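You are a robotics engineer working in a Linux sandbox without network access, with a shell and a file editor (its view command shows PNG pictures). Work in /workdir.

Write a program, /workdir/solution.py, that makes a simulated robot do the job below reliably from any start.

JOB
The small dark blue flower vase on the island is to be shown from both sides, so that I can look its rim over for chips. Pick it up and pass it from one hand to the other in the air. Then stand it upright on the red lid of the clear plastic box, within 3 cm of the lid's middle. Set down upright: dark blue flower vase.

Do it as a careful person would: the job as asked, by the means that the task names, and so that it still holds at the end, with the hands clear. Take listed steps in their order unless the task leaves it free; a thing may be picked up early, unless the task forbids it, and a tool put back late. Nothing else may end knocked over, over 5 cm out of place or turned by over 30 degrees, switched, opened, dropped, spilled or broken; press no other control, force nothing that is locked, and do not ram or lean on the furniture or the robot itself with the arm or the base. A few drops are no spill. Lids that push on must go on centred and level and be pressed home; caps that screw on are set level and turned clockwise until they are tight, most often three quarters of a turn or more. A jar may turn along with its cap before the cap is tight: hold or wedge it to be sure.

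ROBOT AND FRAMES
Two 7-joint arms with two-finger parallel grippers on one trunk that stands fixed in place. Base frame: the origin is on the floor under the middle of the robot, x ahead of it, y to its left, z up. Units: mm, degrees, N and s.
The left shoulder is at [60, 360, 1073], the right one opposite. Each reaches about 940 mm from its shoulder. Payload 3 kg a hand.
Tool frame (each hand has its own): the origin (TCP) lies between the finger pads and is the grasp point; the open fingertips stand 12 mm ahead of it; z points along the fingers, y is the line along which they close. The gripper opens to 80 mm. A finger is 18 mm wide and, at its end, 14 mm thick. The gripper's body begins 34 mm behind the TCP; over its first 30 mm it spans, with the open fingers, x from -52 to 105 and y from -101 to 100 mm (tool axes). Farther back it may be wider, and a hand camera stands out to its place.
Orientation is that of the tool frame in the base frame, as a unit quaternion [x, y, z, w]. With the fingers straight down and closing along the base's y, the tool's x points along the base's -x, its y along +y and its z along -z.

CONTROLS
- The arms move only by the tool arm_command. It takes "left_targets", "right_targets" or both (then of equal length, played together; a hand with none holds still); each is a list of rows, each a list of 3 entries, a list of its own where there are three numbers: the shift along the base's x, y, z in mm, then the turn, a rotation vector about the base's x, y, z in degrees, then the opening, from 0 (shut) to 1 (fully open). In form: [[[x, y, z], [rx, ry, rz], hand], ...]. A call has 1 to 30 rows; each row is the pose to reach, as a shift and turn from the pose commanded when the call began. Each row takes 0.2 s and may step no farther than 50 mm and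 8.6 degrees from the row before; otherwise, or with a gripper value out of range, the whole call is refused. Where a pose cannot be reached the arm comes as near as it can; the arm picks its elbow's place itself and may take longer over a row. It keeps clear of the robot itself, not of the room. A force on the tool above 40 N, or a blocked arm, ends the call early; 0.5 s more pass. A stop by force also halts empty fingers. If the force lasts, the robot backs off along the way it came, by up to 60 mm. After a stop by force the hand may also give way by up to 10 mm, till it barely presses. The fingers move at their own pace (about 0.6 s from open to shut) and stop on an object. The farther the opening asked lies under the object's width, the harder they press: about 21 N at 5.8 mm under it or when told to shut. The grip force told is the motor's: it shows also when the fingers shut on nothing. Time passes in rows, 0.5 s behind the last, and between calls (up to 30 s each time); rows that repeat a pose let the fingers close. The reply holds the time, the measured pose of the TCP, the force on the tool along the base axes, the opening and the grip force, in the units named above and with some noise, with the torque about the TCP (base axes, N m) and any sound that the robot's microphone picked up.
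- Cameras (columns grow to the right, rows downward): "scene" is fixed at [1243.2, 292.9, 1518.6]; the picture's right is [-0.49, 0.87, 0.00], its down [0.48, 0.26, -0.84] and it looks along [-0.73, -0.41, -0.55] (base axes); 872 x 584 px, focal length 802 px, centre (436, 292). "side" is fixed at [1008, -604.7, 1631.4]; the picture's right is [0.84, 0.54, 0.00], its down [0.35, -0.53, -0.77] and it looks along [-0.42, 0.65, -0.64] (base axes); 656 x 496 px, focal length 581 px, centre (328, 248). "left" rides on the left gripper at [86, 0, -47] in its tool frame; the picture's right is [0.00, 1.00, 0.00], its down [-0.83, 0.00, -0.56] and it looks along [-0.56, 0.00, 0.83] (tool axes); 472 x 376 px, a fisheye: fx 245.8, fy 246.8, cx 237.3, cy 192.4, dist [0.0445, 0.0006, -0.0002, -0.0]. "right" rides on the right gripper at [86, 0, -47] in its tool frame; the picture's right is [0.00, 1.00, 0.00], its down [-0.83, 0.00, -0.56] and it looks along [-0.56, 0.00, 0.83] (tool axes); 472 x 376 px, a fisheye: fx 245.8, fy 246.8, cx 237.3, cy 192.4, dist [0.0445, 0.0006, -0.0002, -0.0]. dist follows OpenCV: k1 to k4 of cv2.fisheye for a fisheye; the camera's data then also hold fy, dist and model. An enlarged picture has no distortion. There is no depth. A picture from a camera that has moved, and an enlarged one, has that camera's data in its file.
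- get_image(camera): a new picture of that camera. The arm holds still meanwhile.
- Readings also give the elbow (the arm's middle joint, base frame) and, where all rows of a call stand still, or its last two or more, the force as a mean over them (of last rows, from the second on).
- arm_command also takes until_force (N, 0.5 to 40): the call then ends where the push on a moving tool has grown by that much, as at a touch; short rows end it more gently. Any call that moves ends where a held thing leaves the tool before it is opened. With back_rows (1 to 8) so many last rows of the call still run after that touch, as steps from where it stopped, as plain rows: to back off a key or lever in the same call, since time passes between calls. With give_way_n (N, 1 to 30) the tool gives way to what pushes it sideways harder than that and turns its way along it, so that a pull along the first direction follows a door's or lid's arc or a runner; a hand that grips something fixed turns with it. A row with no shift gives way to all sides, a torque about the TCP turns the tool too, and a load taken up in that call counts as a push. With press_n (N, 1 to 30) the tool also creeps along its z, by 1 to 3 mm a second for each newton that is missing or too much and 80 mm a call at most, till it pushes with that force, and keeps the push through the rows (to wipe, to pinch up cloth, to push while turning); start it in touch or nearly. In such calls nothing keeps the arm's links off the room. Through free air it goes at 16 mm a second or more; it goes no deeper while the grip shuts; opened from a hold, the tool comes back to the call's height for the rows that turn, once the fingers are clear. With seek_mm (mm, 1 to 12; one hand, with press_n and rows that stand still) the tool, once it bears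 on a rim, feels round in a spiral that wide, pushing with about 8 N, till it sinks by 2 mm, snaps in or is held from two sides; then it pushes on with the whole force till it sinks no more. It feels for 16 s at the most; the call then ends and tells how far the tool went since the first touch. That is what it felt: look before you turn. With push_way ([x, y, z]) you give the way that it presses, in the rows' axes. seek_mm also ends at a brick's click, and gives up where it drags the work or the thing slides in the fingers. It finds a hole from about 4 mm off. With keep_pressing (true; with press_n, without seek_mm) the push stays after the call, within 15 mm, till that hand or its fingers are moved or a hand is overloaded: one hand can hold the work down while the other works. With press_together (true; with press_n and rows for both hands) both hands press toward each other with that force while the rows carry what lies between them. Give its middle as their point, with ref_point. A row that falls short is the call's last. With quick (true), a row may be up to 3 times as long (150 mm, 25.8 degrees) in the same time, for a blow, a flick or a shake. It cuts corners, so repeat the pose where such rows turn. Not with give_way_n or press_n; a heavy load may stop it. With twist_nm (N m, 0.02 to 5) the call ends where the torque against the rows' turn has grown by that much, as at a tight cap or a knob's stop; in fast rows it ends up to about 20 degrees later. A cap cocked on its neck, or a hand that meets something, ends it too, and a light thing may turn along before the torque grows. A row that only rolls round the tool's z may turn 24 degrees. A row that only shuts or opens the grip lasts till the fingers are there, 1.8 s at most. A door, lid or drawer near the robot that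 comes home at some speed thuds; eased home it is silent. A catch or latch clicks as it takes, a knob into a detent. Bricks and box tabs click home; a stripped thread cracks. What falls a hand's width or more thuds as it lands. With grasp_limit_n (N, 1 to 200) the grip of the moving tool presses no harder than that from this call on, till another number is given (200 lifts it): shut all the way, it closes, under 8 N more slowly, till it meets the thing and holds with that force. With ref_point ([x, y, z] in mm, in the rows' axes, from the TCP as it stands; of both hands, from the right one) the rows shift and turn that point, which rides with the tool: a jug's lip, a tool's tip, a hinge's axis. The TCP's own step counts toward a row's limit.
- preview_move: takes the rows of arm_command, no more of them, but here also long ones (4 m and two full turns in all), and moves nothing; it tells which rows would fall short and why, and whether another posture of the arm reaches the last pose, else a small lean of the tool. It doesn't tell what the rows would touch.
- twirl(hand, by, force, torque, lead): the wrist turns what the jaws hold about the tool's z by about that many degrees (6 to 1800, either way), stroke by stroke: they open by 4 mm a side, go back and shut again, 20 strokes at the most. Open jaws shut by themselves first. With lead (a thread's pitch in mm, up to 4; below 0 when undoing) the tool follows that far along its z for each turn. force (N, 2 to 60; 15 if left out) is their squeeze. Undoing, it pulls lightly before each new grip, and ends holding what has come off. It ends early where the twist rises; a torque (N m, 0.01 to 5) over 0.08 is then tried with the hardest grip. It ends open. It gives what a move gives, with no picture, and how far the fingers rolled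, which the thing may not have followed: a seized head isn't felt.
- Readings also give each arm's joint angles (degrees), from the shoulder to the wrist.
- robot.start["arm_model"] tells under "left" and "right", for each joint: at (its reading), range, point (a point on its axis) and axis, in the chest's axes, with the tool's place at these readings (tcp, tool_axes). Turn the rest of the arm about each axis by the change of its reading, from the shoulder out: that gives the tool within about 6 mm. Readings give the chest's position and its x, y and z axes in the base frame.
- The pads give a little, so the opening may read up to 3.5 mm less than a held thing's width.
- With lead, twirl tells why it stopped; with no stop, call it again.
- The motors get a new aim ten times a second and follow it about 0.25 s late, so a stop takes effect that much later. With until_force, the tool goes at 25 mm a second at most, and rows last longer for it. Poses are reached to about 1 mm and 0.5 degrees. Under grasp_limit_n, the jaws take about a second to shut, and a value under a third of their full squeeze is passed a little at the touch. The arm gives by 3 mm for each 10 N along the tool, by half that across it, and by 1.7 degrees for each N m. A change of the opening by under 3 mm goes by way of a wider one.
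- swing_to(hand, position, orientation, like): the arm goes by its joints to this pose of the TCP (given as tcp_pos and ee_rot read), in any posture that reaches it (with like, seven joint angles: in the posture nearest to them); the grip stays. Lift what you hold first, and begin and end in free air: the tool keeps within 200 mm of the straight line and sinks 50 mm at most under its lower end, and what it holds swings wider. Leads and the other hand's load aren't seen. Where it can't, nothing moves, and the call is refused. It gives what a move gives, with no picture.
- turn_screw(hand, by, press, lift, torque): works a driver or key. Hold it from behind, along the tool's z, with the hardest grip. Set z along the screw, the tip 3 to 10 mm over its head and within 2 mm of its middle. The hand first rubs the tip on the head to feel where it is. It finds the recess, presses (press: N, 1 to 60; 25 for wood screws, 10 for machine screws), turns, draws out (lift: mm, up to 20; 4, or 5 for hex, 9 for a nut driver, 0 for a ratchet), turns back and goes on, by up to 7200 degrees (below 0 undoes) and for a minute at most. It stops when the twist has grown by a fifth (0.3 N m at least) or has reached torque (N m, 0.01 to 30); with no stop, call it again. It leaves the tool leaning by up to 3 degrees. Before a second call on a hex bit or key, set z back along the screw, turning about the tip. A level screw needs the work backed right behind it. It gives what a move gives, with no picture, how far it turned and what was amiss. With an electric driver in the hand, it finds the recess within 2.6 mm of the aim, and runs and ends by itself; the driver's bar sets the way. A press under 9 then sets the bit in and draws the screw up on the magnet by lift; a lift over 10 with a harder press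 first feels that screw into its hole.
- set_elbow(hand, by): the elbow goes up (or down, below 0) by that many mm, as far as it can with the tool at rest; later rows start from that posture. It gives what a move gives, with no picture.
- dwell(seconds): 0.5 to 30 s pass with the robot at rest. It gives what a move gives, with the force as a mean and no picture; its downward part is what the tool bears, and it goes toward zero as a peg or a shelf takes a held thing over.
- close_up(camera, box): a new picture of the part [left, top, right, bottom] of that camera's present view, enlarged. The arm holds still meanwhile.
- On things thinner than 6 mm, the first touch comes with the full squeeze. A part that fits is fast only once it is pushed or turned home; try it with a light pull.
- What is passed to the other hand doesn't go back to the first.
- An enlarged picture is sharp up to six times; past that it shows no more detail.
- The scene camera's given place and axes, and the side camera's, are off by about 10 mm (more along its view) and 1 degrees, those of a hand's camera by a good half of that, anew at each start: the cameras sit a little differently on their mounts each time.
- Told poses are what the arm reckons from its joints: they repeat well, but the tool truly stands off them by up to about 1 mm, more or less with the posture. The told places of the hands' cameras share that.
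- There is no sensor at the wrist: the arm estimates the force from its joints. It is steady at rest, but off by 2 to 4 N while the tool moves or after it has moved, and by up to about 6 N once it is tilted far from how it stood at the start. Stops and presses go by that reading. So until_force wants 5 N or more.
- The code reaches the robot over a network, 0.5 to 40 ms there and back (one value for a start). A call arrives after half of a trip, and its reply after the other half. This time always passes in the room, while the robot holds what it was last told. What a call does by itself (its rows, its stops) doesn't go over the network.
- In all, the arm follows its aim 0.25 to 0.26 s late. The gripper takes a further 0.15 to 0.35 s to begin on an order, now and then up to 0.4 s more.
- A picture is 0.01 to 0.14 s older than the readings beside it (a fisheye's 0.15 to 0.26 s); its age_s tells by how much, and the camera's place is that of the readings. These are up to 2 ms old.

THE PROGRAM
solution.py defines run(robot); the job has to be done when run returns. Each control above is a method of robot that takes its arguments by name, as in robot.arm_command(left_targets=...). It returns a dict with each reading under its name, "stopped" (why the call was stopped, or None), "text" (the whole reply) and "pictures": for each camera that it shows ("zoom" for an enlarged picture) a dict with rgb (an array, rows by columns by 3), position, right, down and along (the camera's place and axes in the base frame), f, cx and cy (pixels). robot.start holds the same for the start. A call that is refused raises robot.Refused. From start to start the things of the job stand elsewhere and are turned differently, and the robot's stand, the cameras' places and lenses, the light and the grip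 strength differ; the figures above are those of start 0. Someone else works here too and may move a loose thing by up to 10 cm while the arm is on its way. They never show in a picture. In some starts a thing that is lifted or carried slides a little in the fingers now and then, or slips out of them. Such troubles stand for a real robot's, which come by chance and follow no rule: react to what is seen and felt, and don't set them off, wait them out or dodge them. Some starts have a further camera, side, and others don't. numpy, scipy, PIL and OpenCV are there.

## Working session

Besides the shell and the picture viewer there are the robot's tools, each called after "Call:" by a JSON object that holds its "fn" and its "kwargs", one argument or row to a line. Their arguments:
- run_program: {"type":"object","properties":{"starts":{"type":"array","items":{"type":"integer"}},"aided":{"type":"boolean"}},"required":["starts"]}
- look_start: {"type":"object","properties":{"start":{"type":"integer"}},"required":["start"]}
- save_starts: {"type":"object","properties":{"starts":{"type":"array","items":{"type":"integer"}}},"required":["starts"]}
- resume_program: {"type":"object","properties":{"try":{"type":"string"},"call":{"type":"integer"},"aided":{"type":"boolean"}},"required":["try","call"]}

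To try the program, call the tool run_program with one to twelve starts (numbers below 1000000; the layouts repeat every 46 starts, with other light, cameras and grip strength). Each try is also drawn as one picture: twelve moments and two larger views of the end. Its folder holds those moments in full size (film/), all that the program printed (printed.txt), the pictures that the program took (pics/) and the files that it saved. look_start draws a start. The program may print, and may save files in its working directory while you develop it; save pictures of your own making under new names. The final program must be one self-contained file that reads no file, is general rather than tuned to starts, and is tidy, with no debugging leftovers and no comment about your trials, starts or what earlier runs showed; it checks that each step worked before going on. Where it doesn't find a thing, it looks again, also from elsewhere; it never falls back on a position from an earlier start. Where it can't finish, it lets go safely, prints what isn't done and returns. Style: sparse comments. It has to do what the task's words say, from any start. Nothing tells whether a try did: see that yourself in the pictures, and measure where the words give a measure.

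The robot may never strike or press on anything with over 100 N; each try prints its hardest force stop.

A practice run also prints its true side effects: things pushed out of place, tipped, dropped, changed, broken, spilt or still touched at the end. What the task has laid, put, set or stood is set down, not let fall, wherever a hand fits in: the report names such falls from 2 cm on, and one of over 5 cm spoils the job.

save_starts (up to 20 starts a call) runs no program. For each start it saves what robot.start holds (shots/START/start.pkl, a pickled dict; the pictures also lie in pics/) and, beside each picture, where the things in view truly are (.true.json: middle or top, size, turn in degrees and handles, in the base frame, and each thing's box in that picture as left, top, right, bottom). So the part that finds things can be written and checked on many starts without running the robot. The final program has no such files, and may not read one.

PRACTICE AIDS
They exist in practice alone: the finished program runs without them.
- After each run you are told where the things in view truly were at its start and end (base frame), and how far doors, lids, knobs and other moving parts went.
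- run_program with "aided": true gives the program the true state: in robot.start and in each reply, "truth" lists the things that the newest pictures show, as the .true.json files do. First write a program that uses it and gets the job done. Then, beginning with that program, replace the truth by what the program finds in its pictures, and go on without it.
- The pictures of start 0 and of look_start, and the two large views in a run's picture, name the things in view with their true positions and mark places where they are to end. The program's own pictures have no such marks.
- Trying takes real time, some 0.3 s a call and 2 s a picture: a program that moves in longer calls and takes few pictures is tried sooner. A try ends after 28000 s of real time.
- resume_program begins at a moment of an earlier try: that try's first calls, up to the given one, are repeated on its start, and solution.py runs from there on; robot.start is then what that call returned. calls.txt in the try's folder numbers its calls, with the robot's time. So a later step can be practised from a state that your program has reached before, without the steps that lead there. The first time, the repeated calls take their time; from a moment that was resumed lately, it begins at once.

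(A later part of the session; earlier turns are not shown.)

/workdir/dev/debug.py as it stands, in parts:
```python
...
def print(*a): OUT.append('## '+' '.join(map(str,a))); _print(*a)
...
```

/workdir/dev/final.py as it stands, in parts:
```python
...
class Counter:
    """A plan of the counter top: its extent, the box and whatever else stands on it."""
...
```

```bash
cd /workdir && python3 - <<'E'
import ast,re,collections
src=open('solution.py').read()
t=ast.parse(src)
defs=set()
for n in ast.walk(t):
    if isinstance(n,(ast.FunctionDef,ast.ClassDef)): defs.add(n.name)
    if isinstance(n,ast.Name) and isinstance(n.ctx,ast.Store): defs.add(n.id)
    if isinstance(n,ast.Attribute) and isinstance(n.ctx,ast.Store): defs.add(n.attr)
    if isinstance(n,ast.alias): defs.add(n.asname or n.name)
c=collections.Counter(re.findall(r'\w+',src))
print([d for d in defs if c[d]<2])
print(re.findall(r'truth|open\(|debug|pickle',src))
E
cmp solution.py dev/final.py && md5sum solution.py; ls; ls runs | tail -3
```

```text
['run', '__call__', '__mul__']
[]
78daaf75d29832a1f972788ee6b19eb2  solution.py
dev
pics
runs
shots
solution.py
start0
063_start201
063_start203
063_start87
```

Call:
{"fn": "run_program", "kwargs": {
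  "starts": [103001,113017,123029,133042,143056,153063,163078,173084,183099,193105,203118,213127]
}}

```text
start 103001: the program ran to its end; ended at 95 s after 80 calls; force stops 0; side effects: none; picture: runs/064_start103001/film.png
truly, at the start (base frame, mm): dark blue bud vase middle [810.0, 176.0, 972.0], turned -90.0 degrees; lid middle [770.0, -74.0, 973.0], turned -90.0 degrees
truly, at the end (base frame, mm): dark blue bud vase middle [770.0, -73.0, 1036.0], turned -130.0 degrees; lid middle [770.0, -74.0, 973.0], turned -90.0 degrees; food box middle [770.0, -74.0, 944.0], turned -90.0 degrees; vent key middle [731.0, -552.0, 920.0], slid to -0.0 (shut 0.0, open 2.0)
truly, parts that move: island utensil drawer slides from 0 (shut) to 360 (open) mm: 0 at the start, 0 to 0 on the way, 0 at the end; vent key slides from 0 (shut) to 2 (open) mm: -0 at the start, -0 to -0 on the way, -0 at the end
Done: the vase went from hand to hand and stands on the lid.

start 113017: the program ran to its end; ended at 103 s after 95 calls; force stops 0; side effects: none; picture: runs/064_start113017/film.png
truly, at the start (base frame, mm): dark blue bud vase middle [860.0, -47.0, 972.0], turned -90.0 degrees; lid middle [820.0, -297.0, 973.0], turned -90.0 degrees
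truly, at the end (base frame, mm): dark blue bud vase middle [818.0, -297.0, 1036.0], turned -111.0 degrees; lid middle [820.0, -297.0, 973.0], turned -90.0 degrees; vent key middle [781.0, -552.0, 920.0], slid to -0.0 (shut 0.0, open 2.0); food box middle [820.0, -297.0, 944.0], turned -90.0 degrees
truly, parts that move: island utensil drawer slides from 0 (shut) to 360 (open) mm: 0 at the start, 0 to 0 on the way, 0 at the end; island spoon drawer slides from 0 (shut) to 360 (open) mm: 0 at the start, 0 to 0 on the way, 0 at the end; vent key slides from 0 (shut) to 2 (open) mm: -0 at the start, -0 to -0 on the way, -0 at the end
Done: the vase went from hand to hand and stands on the lid.

start 123029: the program ran to its end; ended at 94 s after 80 calls; force stops 0; side effects: none; picture: runs/064_start123029/film.png
truly, at the start (base frame, mm): dark blue bud vase middle [760.0, 248.0, 972.0], turned -90.0 degrees; lid middle [720.0, -2.0, 973.0], turned -90.0 degrees; food box middle [720.0, -2.0, 944.0], turned -90.0 degrees
truly, at the end (base frame, mm): dark blue bud vase middle [719.0, 0.0, 1036.0], turned -128.0 degrees; lid middle [720.0, -2.0, 973.0], turned -90.0 degrees; food box middle [720.0, -2.0, 944.0], turned -90.0 degrees
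truly, parts that move: island utensil drawer slides from 0 (shut) to 360 (open) mm: 0 at the start, 0 to 0 on the way, 0 at the end
Done: the vase went from hand to hand and stands on the lid.

start 133042: the program ran to its end; ended at 96 s after 81 calls; force stops 0; side effects: none; picture: runs/064_start133042/film.png
truly, at the start (base frame, mm): dark blue bud vase middle [810.0, 258.0, 972.0], turned -90.0 degrees; lid middle [770.0, 8.0, 973.0], turned -90.0 degrees; food box middle [770.0, 8.0, 944.0], turned -90.0 degrees
truly, at the end (base frame, mm): dark blue bud vase middle [770.0, 12.0, 1036.0], turned -131.0 degrees; lid middle [770.0, 8.0, 973.0], turned -90.0 degrees; food box middle [770.0, 8.0, 944.0], turned -90.0 degrees
truly, parts that move: vent key slides from 0 (shut) to 2 (open) mm: -0 at the start, -0 to -0 on the way, -0 at the end; island utensil drawer slides from 0 (shut) to 360 (open) mm: 0 at the start, 0 to 0 on the way, 0 at the end
Done: the vase went from hand to hand and stands on the lid.

start 143056: the program ran to its end; ended at 116 s after 114 calls; force stops 0; side effects: none; picture: runs/064_start143056/film.png
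truly, at the start (base frame, mm): dark blue bud vase middle [810.0, -60.0, 972.0], turned -90.0 degrees; lid middle [770.0, -310.0, 973.0], turned -90.0 degrees
truly, at the end (base frame, mm): dark blue bud vase middle [768.0, -309.0, 1036.0], turned -136.0 degrees; lid middle [770.0, -310.0, 973.0], turned -90.0 degrees; vent key middle [731.0, -552.0, 920.0], slid to -0.0 (shut 0.0, open 2.0); food box middle [770.0, -310.0, 944.0], turned -90.0 degrees
truly, parts that move: vent key slides from 0 (shut) to 2 (open) mm: -0 at the start, -0 to -0 on the way, -0 at the end; island utensil drawer slides from 0 (shut) to 360 (open) mm: 0 at the start, 0 to 0 on the way, 0 at the end; island spoon drawer slides from 0 (shut) to 360 (open) mm: 0 at the start, 0 to 0 on the way, 0 at the end
Done: the vase went from hand to hand and stands on the lid.

start 153063: the program ran to its end; ended at 95 s after 81 calls; force stops 0; side effects: none; picture: runs/064_start153063/film.png
truly, at the start (base frame, mm): dark blue bud vase middle [810.0, 303.0, 972.0], turned -90.0 degrees; lid middle [770.0, 53.0, 973.0], turned -90.0 degrees; food box middle [770.0, 53.0, 944.0], turned -90.0 degrees
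truly, at the end (base frame, mm): dark blue bud vase middle [769.0, 57.0, 1036.0], turned -131.0 degrees; lid middle [770.0, 53.0, 973.0], turned -90.0 degrees; food box middle [770.0, 53.0, 944.0], turned -90.0 degrees
truly, parts that move: vent key slides from 0 (shut) to 2 (open) mm: -0 at the start, -0 to -0 on the way, -0 at the end; island utensil drawer slides from 0 (shut) to 360 (open) mm: 0 at the start, 0 to 0 on the way, 0 at the end
Done: the vase went from hand to hand and stands on the lid.

start 163078: the program ran to its end; ended at 96 s after 83 calls; force stops 0; side effects: none; picture: runs/064_start163078/film.png
truly, at the start (base frame, mm): dark blue bud vase middle [860.0, 175.0, 972.0], turned -90.0 degrees; lid middle [820.0, -75.0, 973.0], turned -90.0 degrees; food box middle [820.0, -75.0, 944.0], turned -90.0 degrees
truly, at the end (base frame, mm): dark blue bud vase middle [818.0, -75.0, 1036.0], turned -125.0 degrees; lid middle [820.0, -75.0, 973.0], turned -90.0 degrees; food box middle [820.0, -75.0, 944.0], turned -90.0 degrees; vent key middle [781.0, -602.0, 920.0], slid to -0.0 (shut 0.0, open 2.0)
truly, parts that move: vent key slides from 0 (shut) to 2 (open) mm: -0 at the start, -0 to -0 on the way, -0 at the end; island utensil drawer slides from 0 (shut) to 360 (open) mm: 0 at the start, 0 to 0 on the way, 0 at the end
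Done: the vase went from hand to hand and stands on the lid.

start 173084: the program ran to its end; ended at 98 s after 82 calls; force stops 0; side effects: none; picture: runs/064_start173084/film.png
truly, at the start (base frame, mm): dark blue bud vase middle [789.0, 100.0, 972.0], turned -90.0 degrees; lid middle [749.0, -150.0, 973.0], turned -90.0 degrees; food box middle [749.0, -150.0, 944.0], turned -90.0 degrees
truly, at the end (base frame, mm): dark blue bud vase middle [745.0, -149.0, 1036.0], turned -119.0 degrees; lid middle [749.0, -150.0, 973.0], turned -90.0 degrees; vent key middle [781.0, -552.0, 920.0], slid to -0.0 (shut 0.0, open 2.0); food box middle [749.0, -150.0, 944.0], turned -90.0 degrees
truly, parts that move: island utensil drawer slides from 0 (shut) to 360 (open) mm: 0 at the start, 0 to 0 on the way, 0 at the end; island spoon drawer slides from 0 (shut) to 360 (open) mm: 0 at the start, 0 to 0 on the way, 0 at the end; vent key slides from 0 (shut) to 2 (open) mm: -0 at the start, -0 to -0 on the way, -0 at the end
Done: the vase went from hand to hand and stands on the lid.

start 183099: the program ran to its end; ended at 96 s after 81 calls; force stops 0; side effects: none; picture: runs/064_start183099/film.png
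truly, at the start (base frame, mm): dark blue bud vase middle [915.0, 100.0, 972.0], turned -90.0 degrees; lid middle [875.0, -150.0, 973.0], turned -90.0 degrees
truly, at the end (base frame, mm): dark blue bud vase middle [874.0, -147.0, 1036.0], turned -129.0 degrees; lid middle [875.0, -150.0, 973.0], turned -90.0 degrees; vent key middle [731.0, -552.0, 920.0], slid to -0.0 (shut 0.0, open 2.0); food box middle [875.0, -150.0, 944.0], turned -90.0 degrees
truly, parts that move: island utensil drawer slides from 0 (shut) to 360 (open) mm: 0 at the start, 0 to 0 on the way, 0 at the end; island spoon drawer slides from 0 (shut) to 360 (open) mm: 0 at the start, 0 to 0 on the way, 0 at the end; vent key slides from 0 (shut) to 2 (open) mm: -0 at the start, -0 to -0 on the way, -0 at the end
Done: the vase went from hand to hand and stands on the lid.

start 193105: the program ran to its end; ended at 104 s after 99 calls; force stops 0; side effects: none; picture: runs/064_start193105/film.png
truly, at the start (base frame, mm): dark blue bud vase middle [874.0, 50.0, 972.0], turned -90.0 degrees; lid middle [834.0, -200.0, 973.0], turned -90.0 degrees
truly, at the end (base frame, mm): dark blue bud vase middle [834.0, -201.0, 1036.0], turned -122.0 degrees; lid middle [834.0, -200.0, 973.0], turned -90.0 degrees; vent key middle [731.0, -602.0, 920.0], slid to -0.0 (shut 0.0, open 2.0); food box middle [834.0, -200.0, 944.0], turned -90.0 degrees
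truly, parts that move: island utensil drawer slides from 0 (shut) to 360 (open) mm: 0 at the start, 0 to 0 on the way, 0 at the end; island spoon drawer slides from 0 (shut) to 360 (open) mm: 0 at the start, 0 to 0 on the way, 0 at the end; vent key slides from 0 (shut) to 2 (open) mm: -0 at the start, -0 to -0 on the way, -0 at the end
Done: the vase went from hand to hand and stands on the lid.

start 203118: the program ran to its end; ended at 99 s after 85 calls; force stops 0; side effects: none; picture: runs/064_start203118/film.png
truly, at the start (base frame, mm): dark blue bud vase middle [750.0, 150.0, 972.0], turned -90.0 degrees; lid middle [710.0, -100.0, 973.0], turned -90.0 degrees; food box middle [710.0, -100.0, 944.0], turned -90.0 degrees
truly, at the end (base frame, mm): dark blue bud vase middle [709.0, -100.0, 1036.0], turned -128.0 degrees; lid middle [710.0, -100.0, 973.0], turned -90.0 degrees; vent key middle [731.0, -502.0, 920.0], slid to -0.0 (shut 0.0, open 2.0); food box middle [710.0, -100.0, 944.0], turned -90.0 degrees
truly, parts that move: island utensil drawer slides from 0 (shut) to 360 (open) mm: 0 at the start, 0 to 0 on the way, 0 at the end; island spoon drawer slides from 0 (shut) to 360 (open) mm: 0 at the start, 0 to 0 on the way, 0 at the end; vent key slides from 0 (shut) to 2 (open) mm: -0 at the start, -0 to -0 on the way, -0 at the end
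Done: the vase went from hand to hand and stands on the lid.

start 213127: the program ran to its end; ended at 94 s after 82 calls; force stops 0; side effects: none; picture: runs/064_start213127/film.png
truly, at the start (base frame, mm): dark blue bud vase middle [760.0, 102.0, 972.0], turned -90.0 degrees; lid middle [720.0, -148.0, 973.0], turned -90.0 degrees; food box middle [720.0, -148.0, 944.0], turned -90.0 degrees
truly, at the end (base frame, mm): dark blue bud vase middle [717.0, -139.0, 1036.0], turned -107.0 degrees; lid middle [720.0, -148.0, 973.0], turned -90.0 degrees; food box middle [720.0, -148.0, 944.0], turned -90.0 degrees; vent key middle [681.0, -602.0, 920.0], slid to -0.0 (shut 0.0, open 2.0)
truly, parts that move: vent key slides from 0 (shut) to 2 (open) mm: -0 at the start, -0 to -0 on the way, -0 at the end; island utensil drawer slides from 0 (shut) to 360 (open) mm: 0 at the start, 0 to 0 on the way, 0 at the end; island spoon drawer slides from 0 (shut) to 360 (open) mm: 0 at the start, 0 to 0 on the way, 0 at the end
Done: the vase went from hand to hand and stands on the lid.
```

View /workdir/runs/064_start143056/film.png

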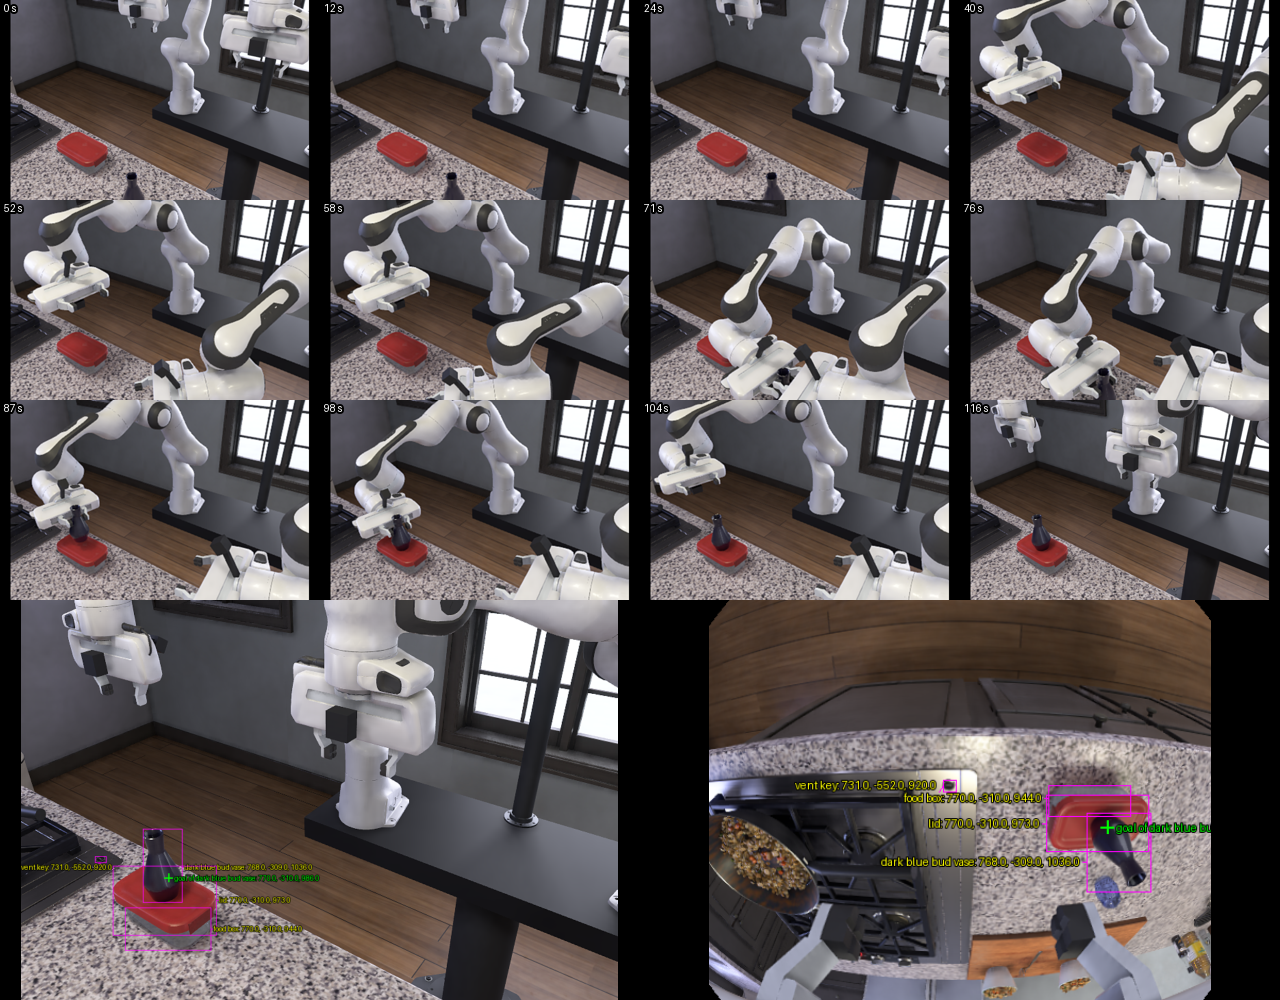

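```bash
cd /workdir; ls runs/064_start143056 runs/064_start143056/film; cut -c1-200 runs/064_start143056/calls.txt | head -130
```

```text
runs/064_start143056:
calls.txt
film
film.png
pics
printed.txt
solution.py

runs/064_start143056/film:
00_0s.png
01_12s.png
02_24s.png
03_40s.png
04_52s.png
05_58s.png
06_71s.png
07_76s.png
08_87s.png
09_98s.png
10_104s.png
11_116s.png
1 1.1 s dwell
2 1.1 s get_image
3 2.1 s arm_command
4 3.1 s dwell
5 3.1 s get_image
6 5.0 s dwell
7 5.0 s get_image
8 6.0 s arm_command
9 7.0 s dwell
10 7.0 s get_image
11 8.7 s arm_command
12 9.6 s arm_command
13 10.6 s dwell
14 10.6 s get_image
15 11.6 s arm_command
16 12.6 s dwell
17 12.6 s get_image
18 14.4 s dwell
19 14.4 s get_image
20 15.4 s arm_command
21 16.4 s dwell
22 16.4 s get_image
23 24.4 s preview_move
24 24.4 s preview_move
25 24.5 s preview_move
26 24.5 s preview_move
27 29.3 s arm_command
28 29.4 s preview_move
29 34.1 s arm_command
30 35.1 s dwell
31 35.1 s get_image
32 36.4 s dwell
33 36.4 s get_image
34 36.5 s preview_move
35 37.8 s arm_command
36 38.8 s dwell
37 38.8 s get_image
38 38.9 s preview_move
39 40.2 s arm_command
40 41.2 s dwell
41 41.3 s get_image
42 42.6 s dwell
43 42.6 s get_image
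44 43.8 s arm_command
45 43.8 s preview_move
46 43.9 s preview_move
47 43.9 s preview_move
48 43.9 s preview_move
49 44.8 s arm_command
50 44.8 s preview_move
51 45.9 s arm_command
52 46.9 s dwell
53 46.9 s get_image
54 47.0 s preview_move
55 48.3 s arm_command
56 49.3 s dwell
57 49.3 s get_image
58 49.5 s preview_move
59 50.8 s arm_command
60 51.8 s dwell
61 51.8 s get_image
62 51.9 s preview_move
63 53.0 s arm_command
64 54.0 s dwell
65 54.0 s get_image
66 56.1 s arm_command
67 58.0 s arm_command
68 59.6 s arm_command
69 60.7 s arm_command
70 62.8 s arm_command
71 63.7 s arm_command
72 64.7 s dwell
73 64.7 s get_image
74 64.8 s get_image
75 68.6 s arm_command
76 70.5 s arm_command
77 72.1 s arm_command
78 73.2 s arm_command
79 74.9 s arm_command
80 76.4 s arm_command
81 77.5 s dwell
82 77.5 s get_image
83 77.5 s get_image
84 78.0 s preview_move
85 79.3 s arm_command
86 80.6 s arm_command
87 81.9 s arm_command
88 83.5 s arm_command
89 84.8 s arm_command
90 86.1 s arm_command
91 87.1 s dwell
92 87.1 s get_image
93 87.2 s get_image
94 89.0 s arm_command
95 90.0 s dwell
96 91.1 s arm_command
97 92.2 s arm_command
98 93.3 s arm_command
99 94.4 s arm_command
100 95.5 s arm_command
101 97.0 s arm_command
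102 98.1 s arm_command
103 99.2 s arm_command
104 100.6 s arm_command
105 102.1 s arm_command
106 104.2 s arm_command
107 105.7 s arm_command
108 105.7 s preview_move
109 110.4 s arm_command
110 110.4 s preview_move
111 114.7 s arm_command
112 115.7 s dwell
113 115.7 s get_image
114 115.8 s get_image
```

View /workdir/runs/064_start213127/film.png

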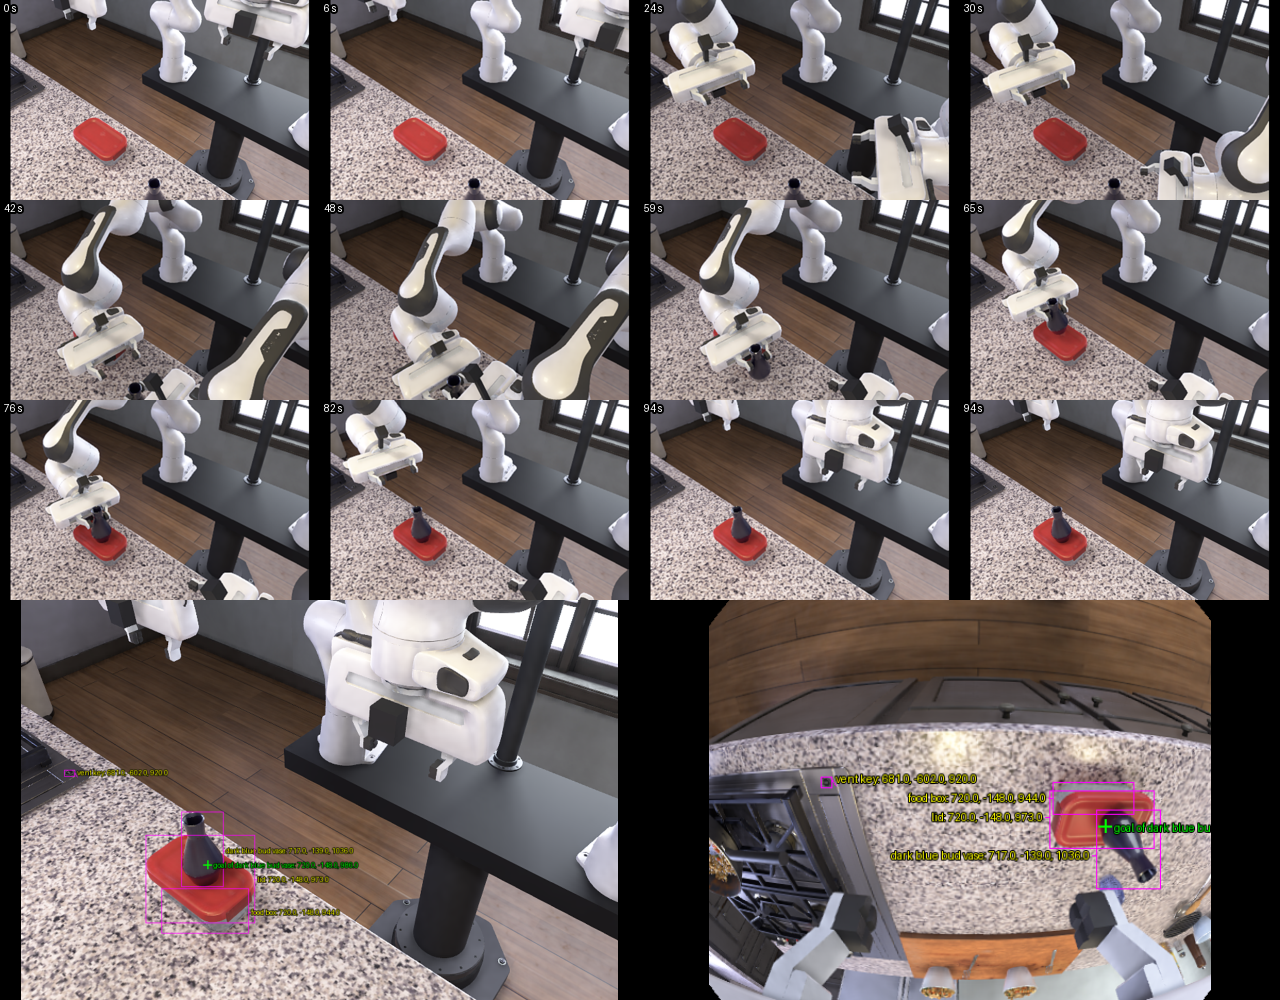

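View /workdir/runs/064_start193105/film.png

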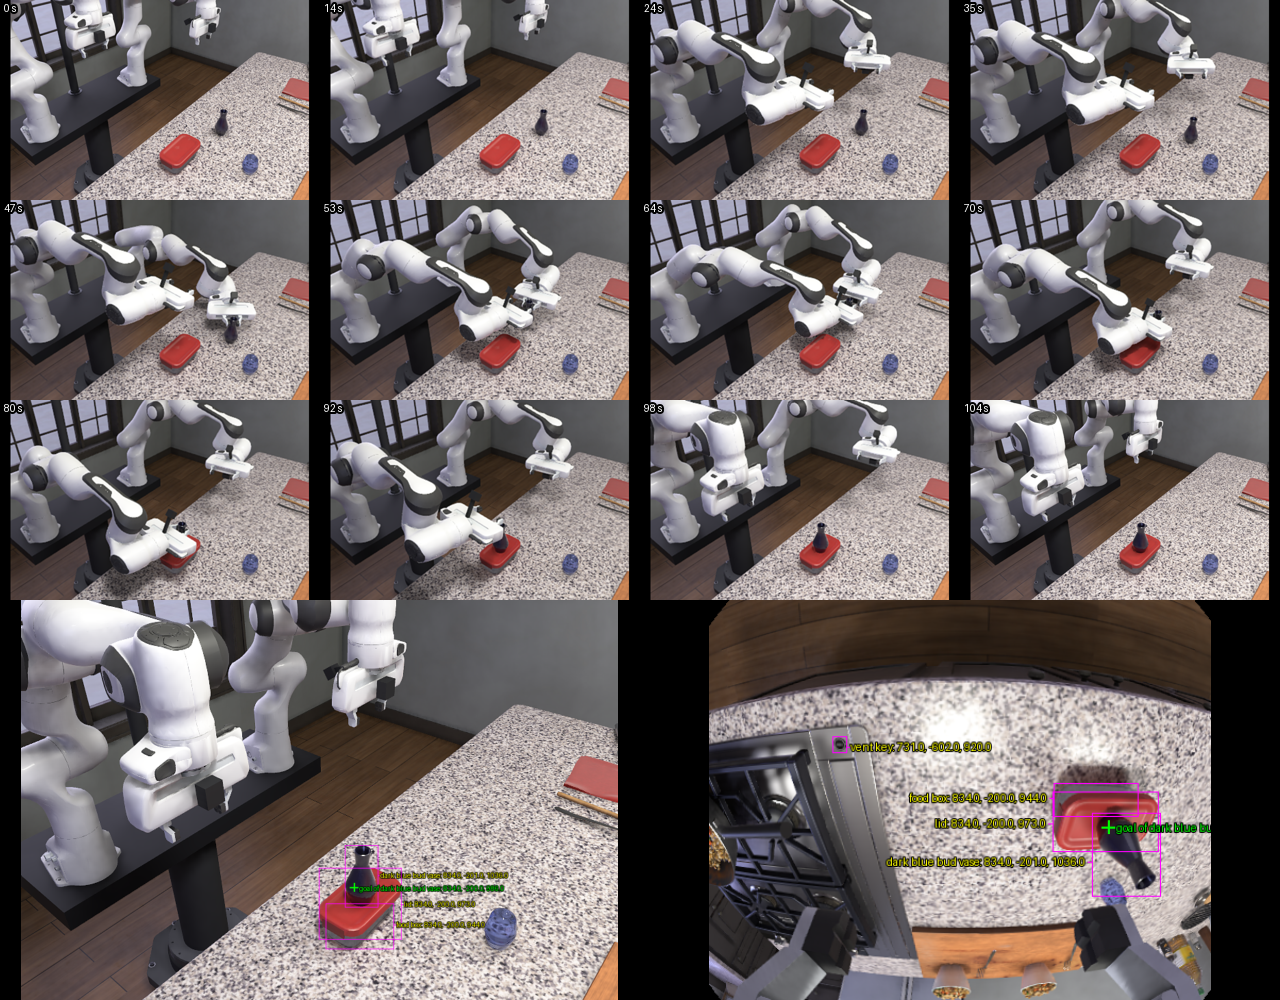

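View /workdir/runs/064_start113017/film.png

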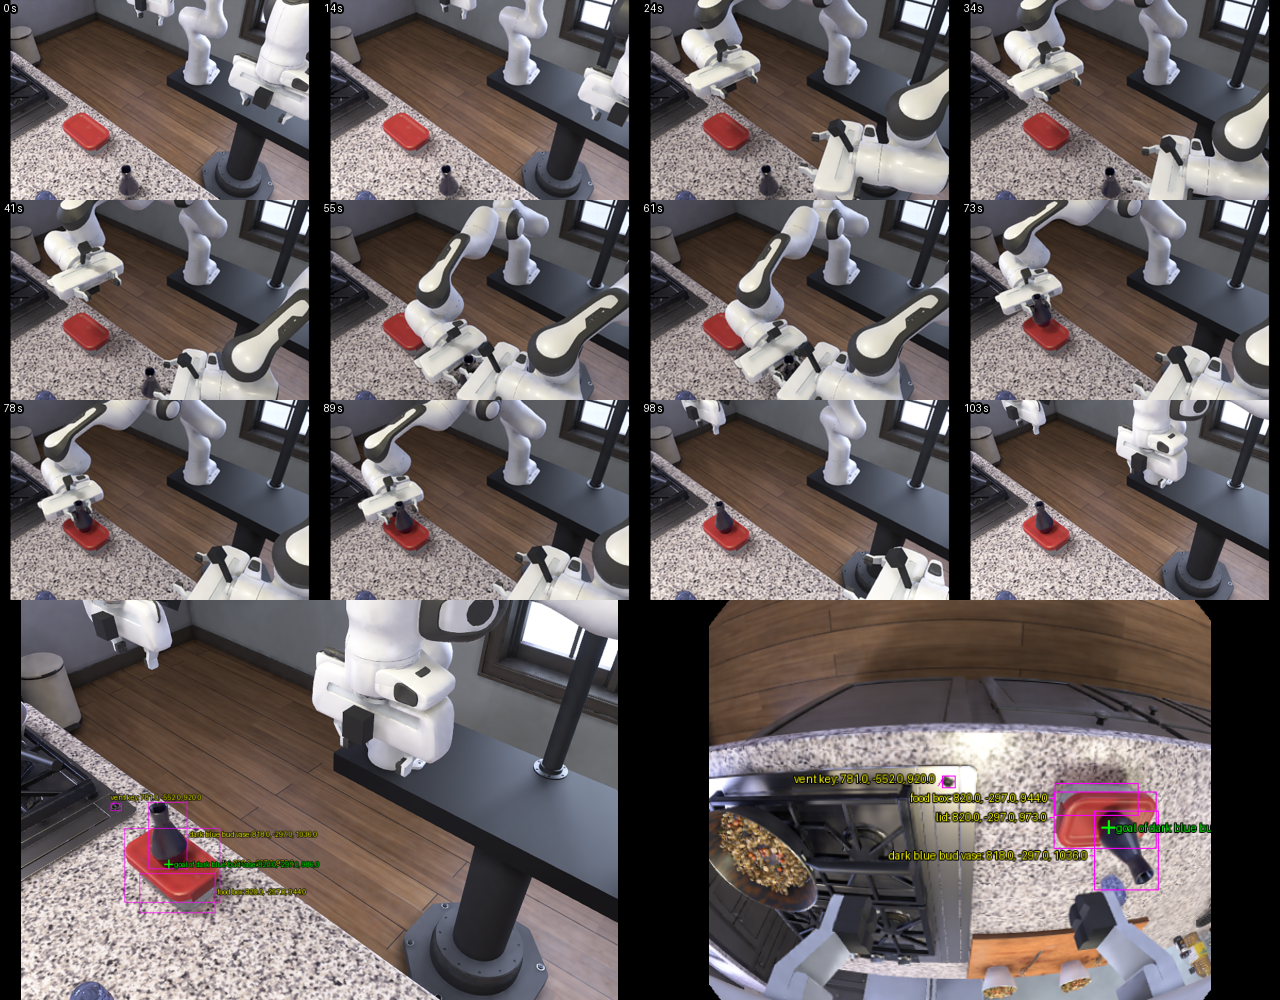

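Call:
{"fn": "run_program", "kwargs": {
  "starts": [304211,314236,324259,334262,344287,354303,364328,374341,384365,394380,404394,414412]
}}

```text
start 304211: the program ran to its end; ended at 102 s after 81 calls; force stops 0; side effects: none; picture: runs/065_start304211/film.png
truly, at the start (base frame, mm): dark blue bud vase middle [760.0, 244.0, 972.0], turned -90.0 degrees; lid middle [720.0, -6.0, 973.0], turned -90.0 degrees; food box middle [720.0, -6.0, 944.0], turned -90.0 degrees
truly, at the end (base frame, mm): dark blue bud vase middle [720.0, -5.0, 1036.0], turned -128.0 degrees; lid middle [720.0, -6.0, 973.0], turned -90.0 degrees; food box middle [720.0, -6.0, 944.0], turned -90.0 degrees
truly, parts that move: island utensil drawer slides from 0 (shut) to 360 (open) mm: 0 at the start, 0 to 0 on the way, 0 at the end
Done: the vase went from hand to hand and stands on the lid.

start 314236: the program ran to its end; ended at 102 s after 84 calls; force stops 0; side effects: none; picture: runs/065_start314236/film.png
truly, at the start (base frame, mm): dark blue bud vase middle [810.0, 258.0, 972.0], turned -90.0 degrees; lid middle [770.0, 8.0, 973.0], turned -90.0 degrees; food box middle [770.0, 8.0, 944.0], turned -90.0 degrees
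truly, at the end (base frame, mm): dark blue bud vase middle [769.0, 12.0, 1036.0], turned -130.0 degrees; lid middle [770.0, 8.0, 973.0], turned -90.0 degrees; food box middle [770.0, 8.0, 944.0], turned -90.0 degrees
truly, parts that move: island utensil drawer slides from 0 (shut) to 360 (open) mm: 0 at the start, 0 to 0 on the way, 0 at the end
Done: the vase went from hand to hand and stands on the lid.

start 324259: the program ran to its end; ended at 100 s after 80 calls; force stops 0; side effects: none; picture: runs/065_start324259/film.png
truly, at the start (base frame, mm): dark blue bud vase middle [760.0, 233.0, 972.0], turned -90.0 degrees; lid middle [720.0, -17.0, 973.0], turned -90.0 degrees; food box middle [720.0, -17.0, 944.0], turned -90.0 degrees
truly, at the end (base frame, mm): dark blue bud vase middle [719.0, -13.0, 1036.0], turned -128.0 degrees; lid middle [720.0, -17.0, 973.0], turned -90.0 degrees; food box middle [720.0, -17.0, 944.0], turned -90.0 degrees; vent key middle [681.0, -502.0, 920.0], slid to -0.0 (shut 0.0, open 2.0)
truly, parts that move: island utensil drawer slides from 0 (shut) to 360 (open) mm: 0 at the start, 0 to 0 on the way, 0 at the end; vent key slides from 0 (shut) to 2 (open) mm: -0 at the start, -0 to -0 on the way, -0 at the end
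Done: the vase went from hand to hand and stands on the lid.

start 334262: the program ran to its end; ended at 99 s after 80 calls; force stops 0; side effects: none; picture: runs/065_start334262/film.png
truly, at the start (base frame, mm): dark blue bud vase middle [810.0, 69.0, 972.0], turned -90.0 degrees; lid middle [770.0, -181.0, 973.0], turned -90.0 degrees; food box middle [770.0, -181.0, 944.0], turned -90.0 degrees
truly, at the end (base frame, mm): dark blue bud vase middle [767.0, -173.0, 1036.0], turned -101.0 degrees; lid middle [770.0, -181.0, 973.0], turned -90.0 degrees; vent key middle [731.0, -552.0, 920.0], slid to -0.0 (shut 0.0, open 2.0); food box middle [770.0, -181.0, 944.0], turned -90.0 degrees
truly, parts that move: vent key slides from 0 (shut) to 2 (open) mm: -0 at the start, -0 to -0 on the way, -0 at the end; island utensil drawer slides from 0 (shut) to 360 (open) mm: 0 at the start, 0 to 0 on the way, 0 at the end; island spoon drawer slides from 0 (shut) to 360 (open) mm: 0 at the start, 0 to 0 on the way, 0 at the end
Done: the vase went from hand to hand and stands on the lid.

start 344287: the program ran to its end; ended at 99 s after 81 calls; force stops 0; side effects: none; picture: runs/065_start344287/film.png
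truly, at the start (base frame, mm): dark blue bud vase middle [760.0, 276.0, 972.0], turned -90.0 degrees; lid middle [720.0, 26.0, 973.0], turned -90.0 degrees; food box middle [720.0, 26.0, 944.0], turned -90.0 degrees
truly, at the end (base frame, mm): dark blue bud vase middle [719.0, 30.0, 1036.0], turned -128.0 degrees; lid middle [720.0, 26.0, 973.0], turned -90.0 degrees; food box middle [720.0, 26.0, 944.0], turned -90.0 degrees; vent key middle [681.0, -502.0, 920.0], slid to -0.0 (shut 0.0, open 2.0)
truly, parts that move: island utensil drawer slides from 0 (shut) to 360 (open) mm: 0 at the start, 0 to 0 on the way, 0 at the end; vent key slides from 0 (shut) to 2 (open) mm: -0 at the start, -0 to -0 on the way, -0 at the end
Done: the vase went from hand to hand and stands on the lid.

start 354303: the program ran to its end; ended at 103 s after 82 calls; force stops 0; side effects: none; picture: runs/065_start354303/film.png
truly, at the start (base frame, mm): dark blue bud vase middle [762.0, 50.0, 972.0], turned -90.0 degrees; lid middle [722.0, -200.0, 973.0], turned -90.0 degrees; food box middle [722.0, -200.0, 944.0], turned -90.0 degrees
truly, at the end (base frame, mm): dark blue bud vase middle [722.0, -194.0, 1036.0], turned -95.0 degrees; lid middle [722.0, -200.0, 973.0], turned -90.0 degrees; vent key middle [731.0, -602.0, 920.0], slid to -0.0 (shut 0.0, open 2.0); food box middle [722.0, -200.0, 944.0], turned -90.0 degrees
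truly, parts that move: vent key slides from 0 (shut) to 2 (open) mm: -0 at the start, -0 to -0 on the way, -0 at the end; island utensil drawer slides from 0 (shut) to 360 (open) mm: 0 at the start, 0 to 0 on the way, 0 at the end; island spoon drawer slides from 0 (shut) to 360 (open) mm: 0 at the start, 0 to 0 on the way, 0 at the end
Done: the vase went from hand to hand and stands on the lid.

start 364328: the program ran to its end; ended at 111 s after 102 calls; force stops 0; side effects: none; picture: runs/065_start364328/film.png
truly, at the start (base frame, mm): dark blue bud vase middle [860.0, 175.0, 972.0], turned -90.0 degrees; lid middle [820.0, -75.0, 973.0], turned -90.0 degrees
truly, at the end (base frame, mm): dark blue bud vase middle [820.0, -72.0, 1036.0], turned -125.0 degrees; lid middle [820.0, -75.0, 973.0], turned -90.0 degrees; food box middle [820.0, -75.0, 944.0], turned -90.0 degrees; vent key middle [781.0, -602.0, 920.0], slid to -0.0 (shut 0.0, open 2.0)
truly, parts that move: island utensil drawer slides from 0 (shut) to 360 (open) mm: 0 at the start, 0 to 0 on the way, 0 at the end; vent key slides from 0 (shut) to 2 (open) mm: -0 at the start, -0 to -0 on the way, -0 at the end
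Done: the vase went from hand to hand and stands on the lid.

start 374341: the program ran to its end; ended at 102 s after 85 calls; force stops 0; side effects: none; picture: runs/065_start374341/film.png
truly, at the start (base frame, mm): dark blue bud vase middle [760.0, -4.0, 972.0], turned -90.0 degrees; lid middle [720.0, -254.0, 973.0], turned -90.0 degrees; food box middle [720.0, -254.0, 944.0], turned -90.0 degrees; vent key middle [681.0, -552.0, 920.0], slid to -0.0 (shut 0.0, open 2.0)
truly, at the end (base frame, mm): dark blue bud vase middle [720.0, -247.0, 1036.0], turned -107.0 degrees; lid middle [720.0, -254.0, 973.0], turned -90.0 degrees; vent key middle [681.0, -552.0, 920.0], slid to -0.0 (shut 0.0, open 2.0); food box middle [720.0, -254.0, 944.0], turned -90.0 degrees
truly, parts that move: vent key slides from 0 (shut) to 2 (open) mm: -0 at the start, -0 to -0 on the way, -0 at the end; island utensil drawer slides from 0 (shut) to 360 (open) mm: 0 at the start, 0 to 0 on the way, 0 at the end; island spoon drawer slides from 0 (shut) to 360 (open) mm: 0 at the start, 0 to 0 on the way, 0 at the end
Done: the vase went from hand to hand and stands on the lid.

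start 384365: the program ran to its end; ended at 250 s after 217 calls; force stops 0; side effects: none; picture: runs/065_start384365/film.png
truly, at the start (base frame, mm): dark blue bud vase middle [810.0, 241.0, 972.0], turned -90.0 degrees; lid middle [770.0, -9.0, 973.0], turned -90.0 degrees; food box middle [770.0, -9.0, 944.0], turned -90.0 degrees
truly, at the end (base frame, mm): dark blue bud vase middle [770.0, -5.0, 1036.0], turned -26.0 degrees; lid middle [770.0, -9.0, 973.0], turned -90.0 degrees; food box middle [770.0, -9.0, 944.0], turned -90.0 degrees
truly, parts that move: island utensil drawer slides from 0 (shut) to 360 (open) mm: 0 at the start, 0 to 0 on the way, 0 at the end; island towel drawer slides from 0 (shut) to 360 (open) mm: -0 at the start, -0 to -0 on the way, -0 at the end
Looking again, as the vase isn't seen where it was.
Done: the vase went from hand to hand and stands on the lid.

start 394380: the program ran to its end; ended at 99 s after 79 calls; force stops 0; side effects: none; picture: runs/065_start394380/film.png
truly, at the start (base frame, mm): dark blue bud vase middle [760.0, 118.0, 972.0], turned -90.0 degrees; lid middle [720.0, -132.0, 973.0], turned -90.0 degrees; food box middle [720.0, -132.0, 944.0], turned -90.0 degrees
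truly, at the end (base frame, mm): dark blue bud vase middle [721.0, -130.0, 1036.0], turned -101.0 degrees; lid middle [720.0, -132.0, 973.0], turned -90.0 degrees; food box middle [720.0, -132.0, 944.0], turned -90.0 degrees; vent key middle [681.0, -602.0, 920.0], slid to -0.0 (shut 0.0, open 2.0)
truly, parts that move: island utensil drawer slides from 0 (shut) to 360 (open) mm: 0 at the start, 0 to 0 on the way, 0 at the end; island spoon drawer slides from 0 (shut) to 360 (open) mm: 0 at the start, 0 to 0 on the way, 0 at the end; vent key slides from 0 (shut) to 2 (open) mm: -0 at the start, -0 to -0 on the way, -0 at the end
Done: the vase went from hand to hand and stands on the lid.

start 404394: the program ran to its end; ended at 107 s after 84 calls; force stops 0; side effects: none; picture: runs/065_start404394/film.png
truly, at the start (base frame, mm): dark blue bud vase middle [860.0, 175.0, 972.0], turned -90.0 degrees; lid middle [820.0, -75.0, 973.0], turned -90.0 degrees; food box middle [820.0, -75.0, 944.0], turned -90.0 degrees
truly, at the end (base frame, mm): dark blue bud vase middle [822.0, -69.0, 1036.0], turned -134.0 degrees; lid middle [820.0, -75.0, 973.0], turned -90.0 degrees; food box middle [820.0, -75.0, 944.0], turned -90.0 degrees; vent key middle [781.0, -602.0, 920.0], slid to -0.0 (shut 0.0, open 2.0)
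truly, parts that move: island utensil drawer slides from 0 (shut) to 360 (open) mm: 0 at the start, 0 to 0 on the way, 0 at the end; vent key slides from 0 (shut) to 2 (open) mm: -0 at the start, -0 to -0 on the way, -0 at the end
Done: the vase went from hand to hand and stands on the lid.

start 414412: the program ran to its end; ended at 98 s after 82 calls; force stops 0; side effects: none; picture: runs/065_start414412/film.png
truly, at the start (base frame, mm): dark blue bud vase middle [760.0, 257.0, 972.0], turned -90.0 degrees; lid middle [720.0, 7.0, 973.0], turned -90.0 degrees; food box middle [720.0, 7.0, 944.0], turned -90.0 degrees
truly, at the end (base frame, mm): dark blue bud vase middle [719.0, 10.0, 1036.0], turned -128.0 degrees; lid middle [720.0, 7.0, 973.0], turned -90.0 degrees; food box middle [720.0, 7.0, 944.0], turned -90.0 degrees
truly, parts that move: island utensil drawer slides from 0 (shut) to 360 (open) mm: 0 at the start, 0 to 0 on the way, 0 at the end
Done: the vase went from hand to hand and stands on the lid.
```

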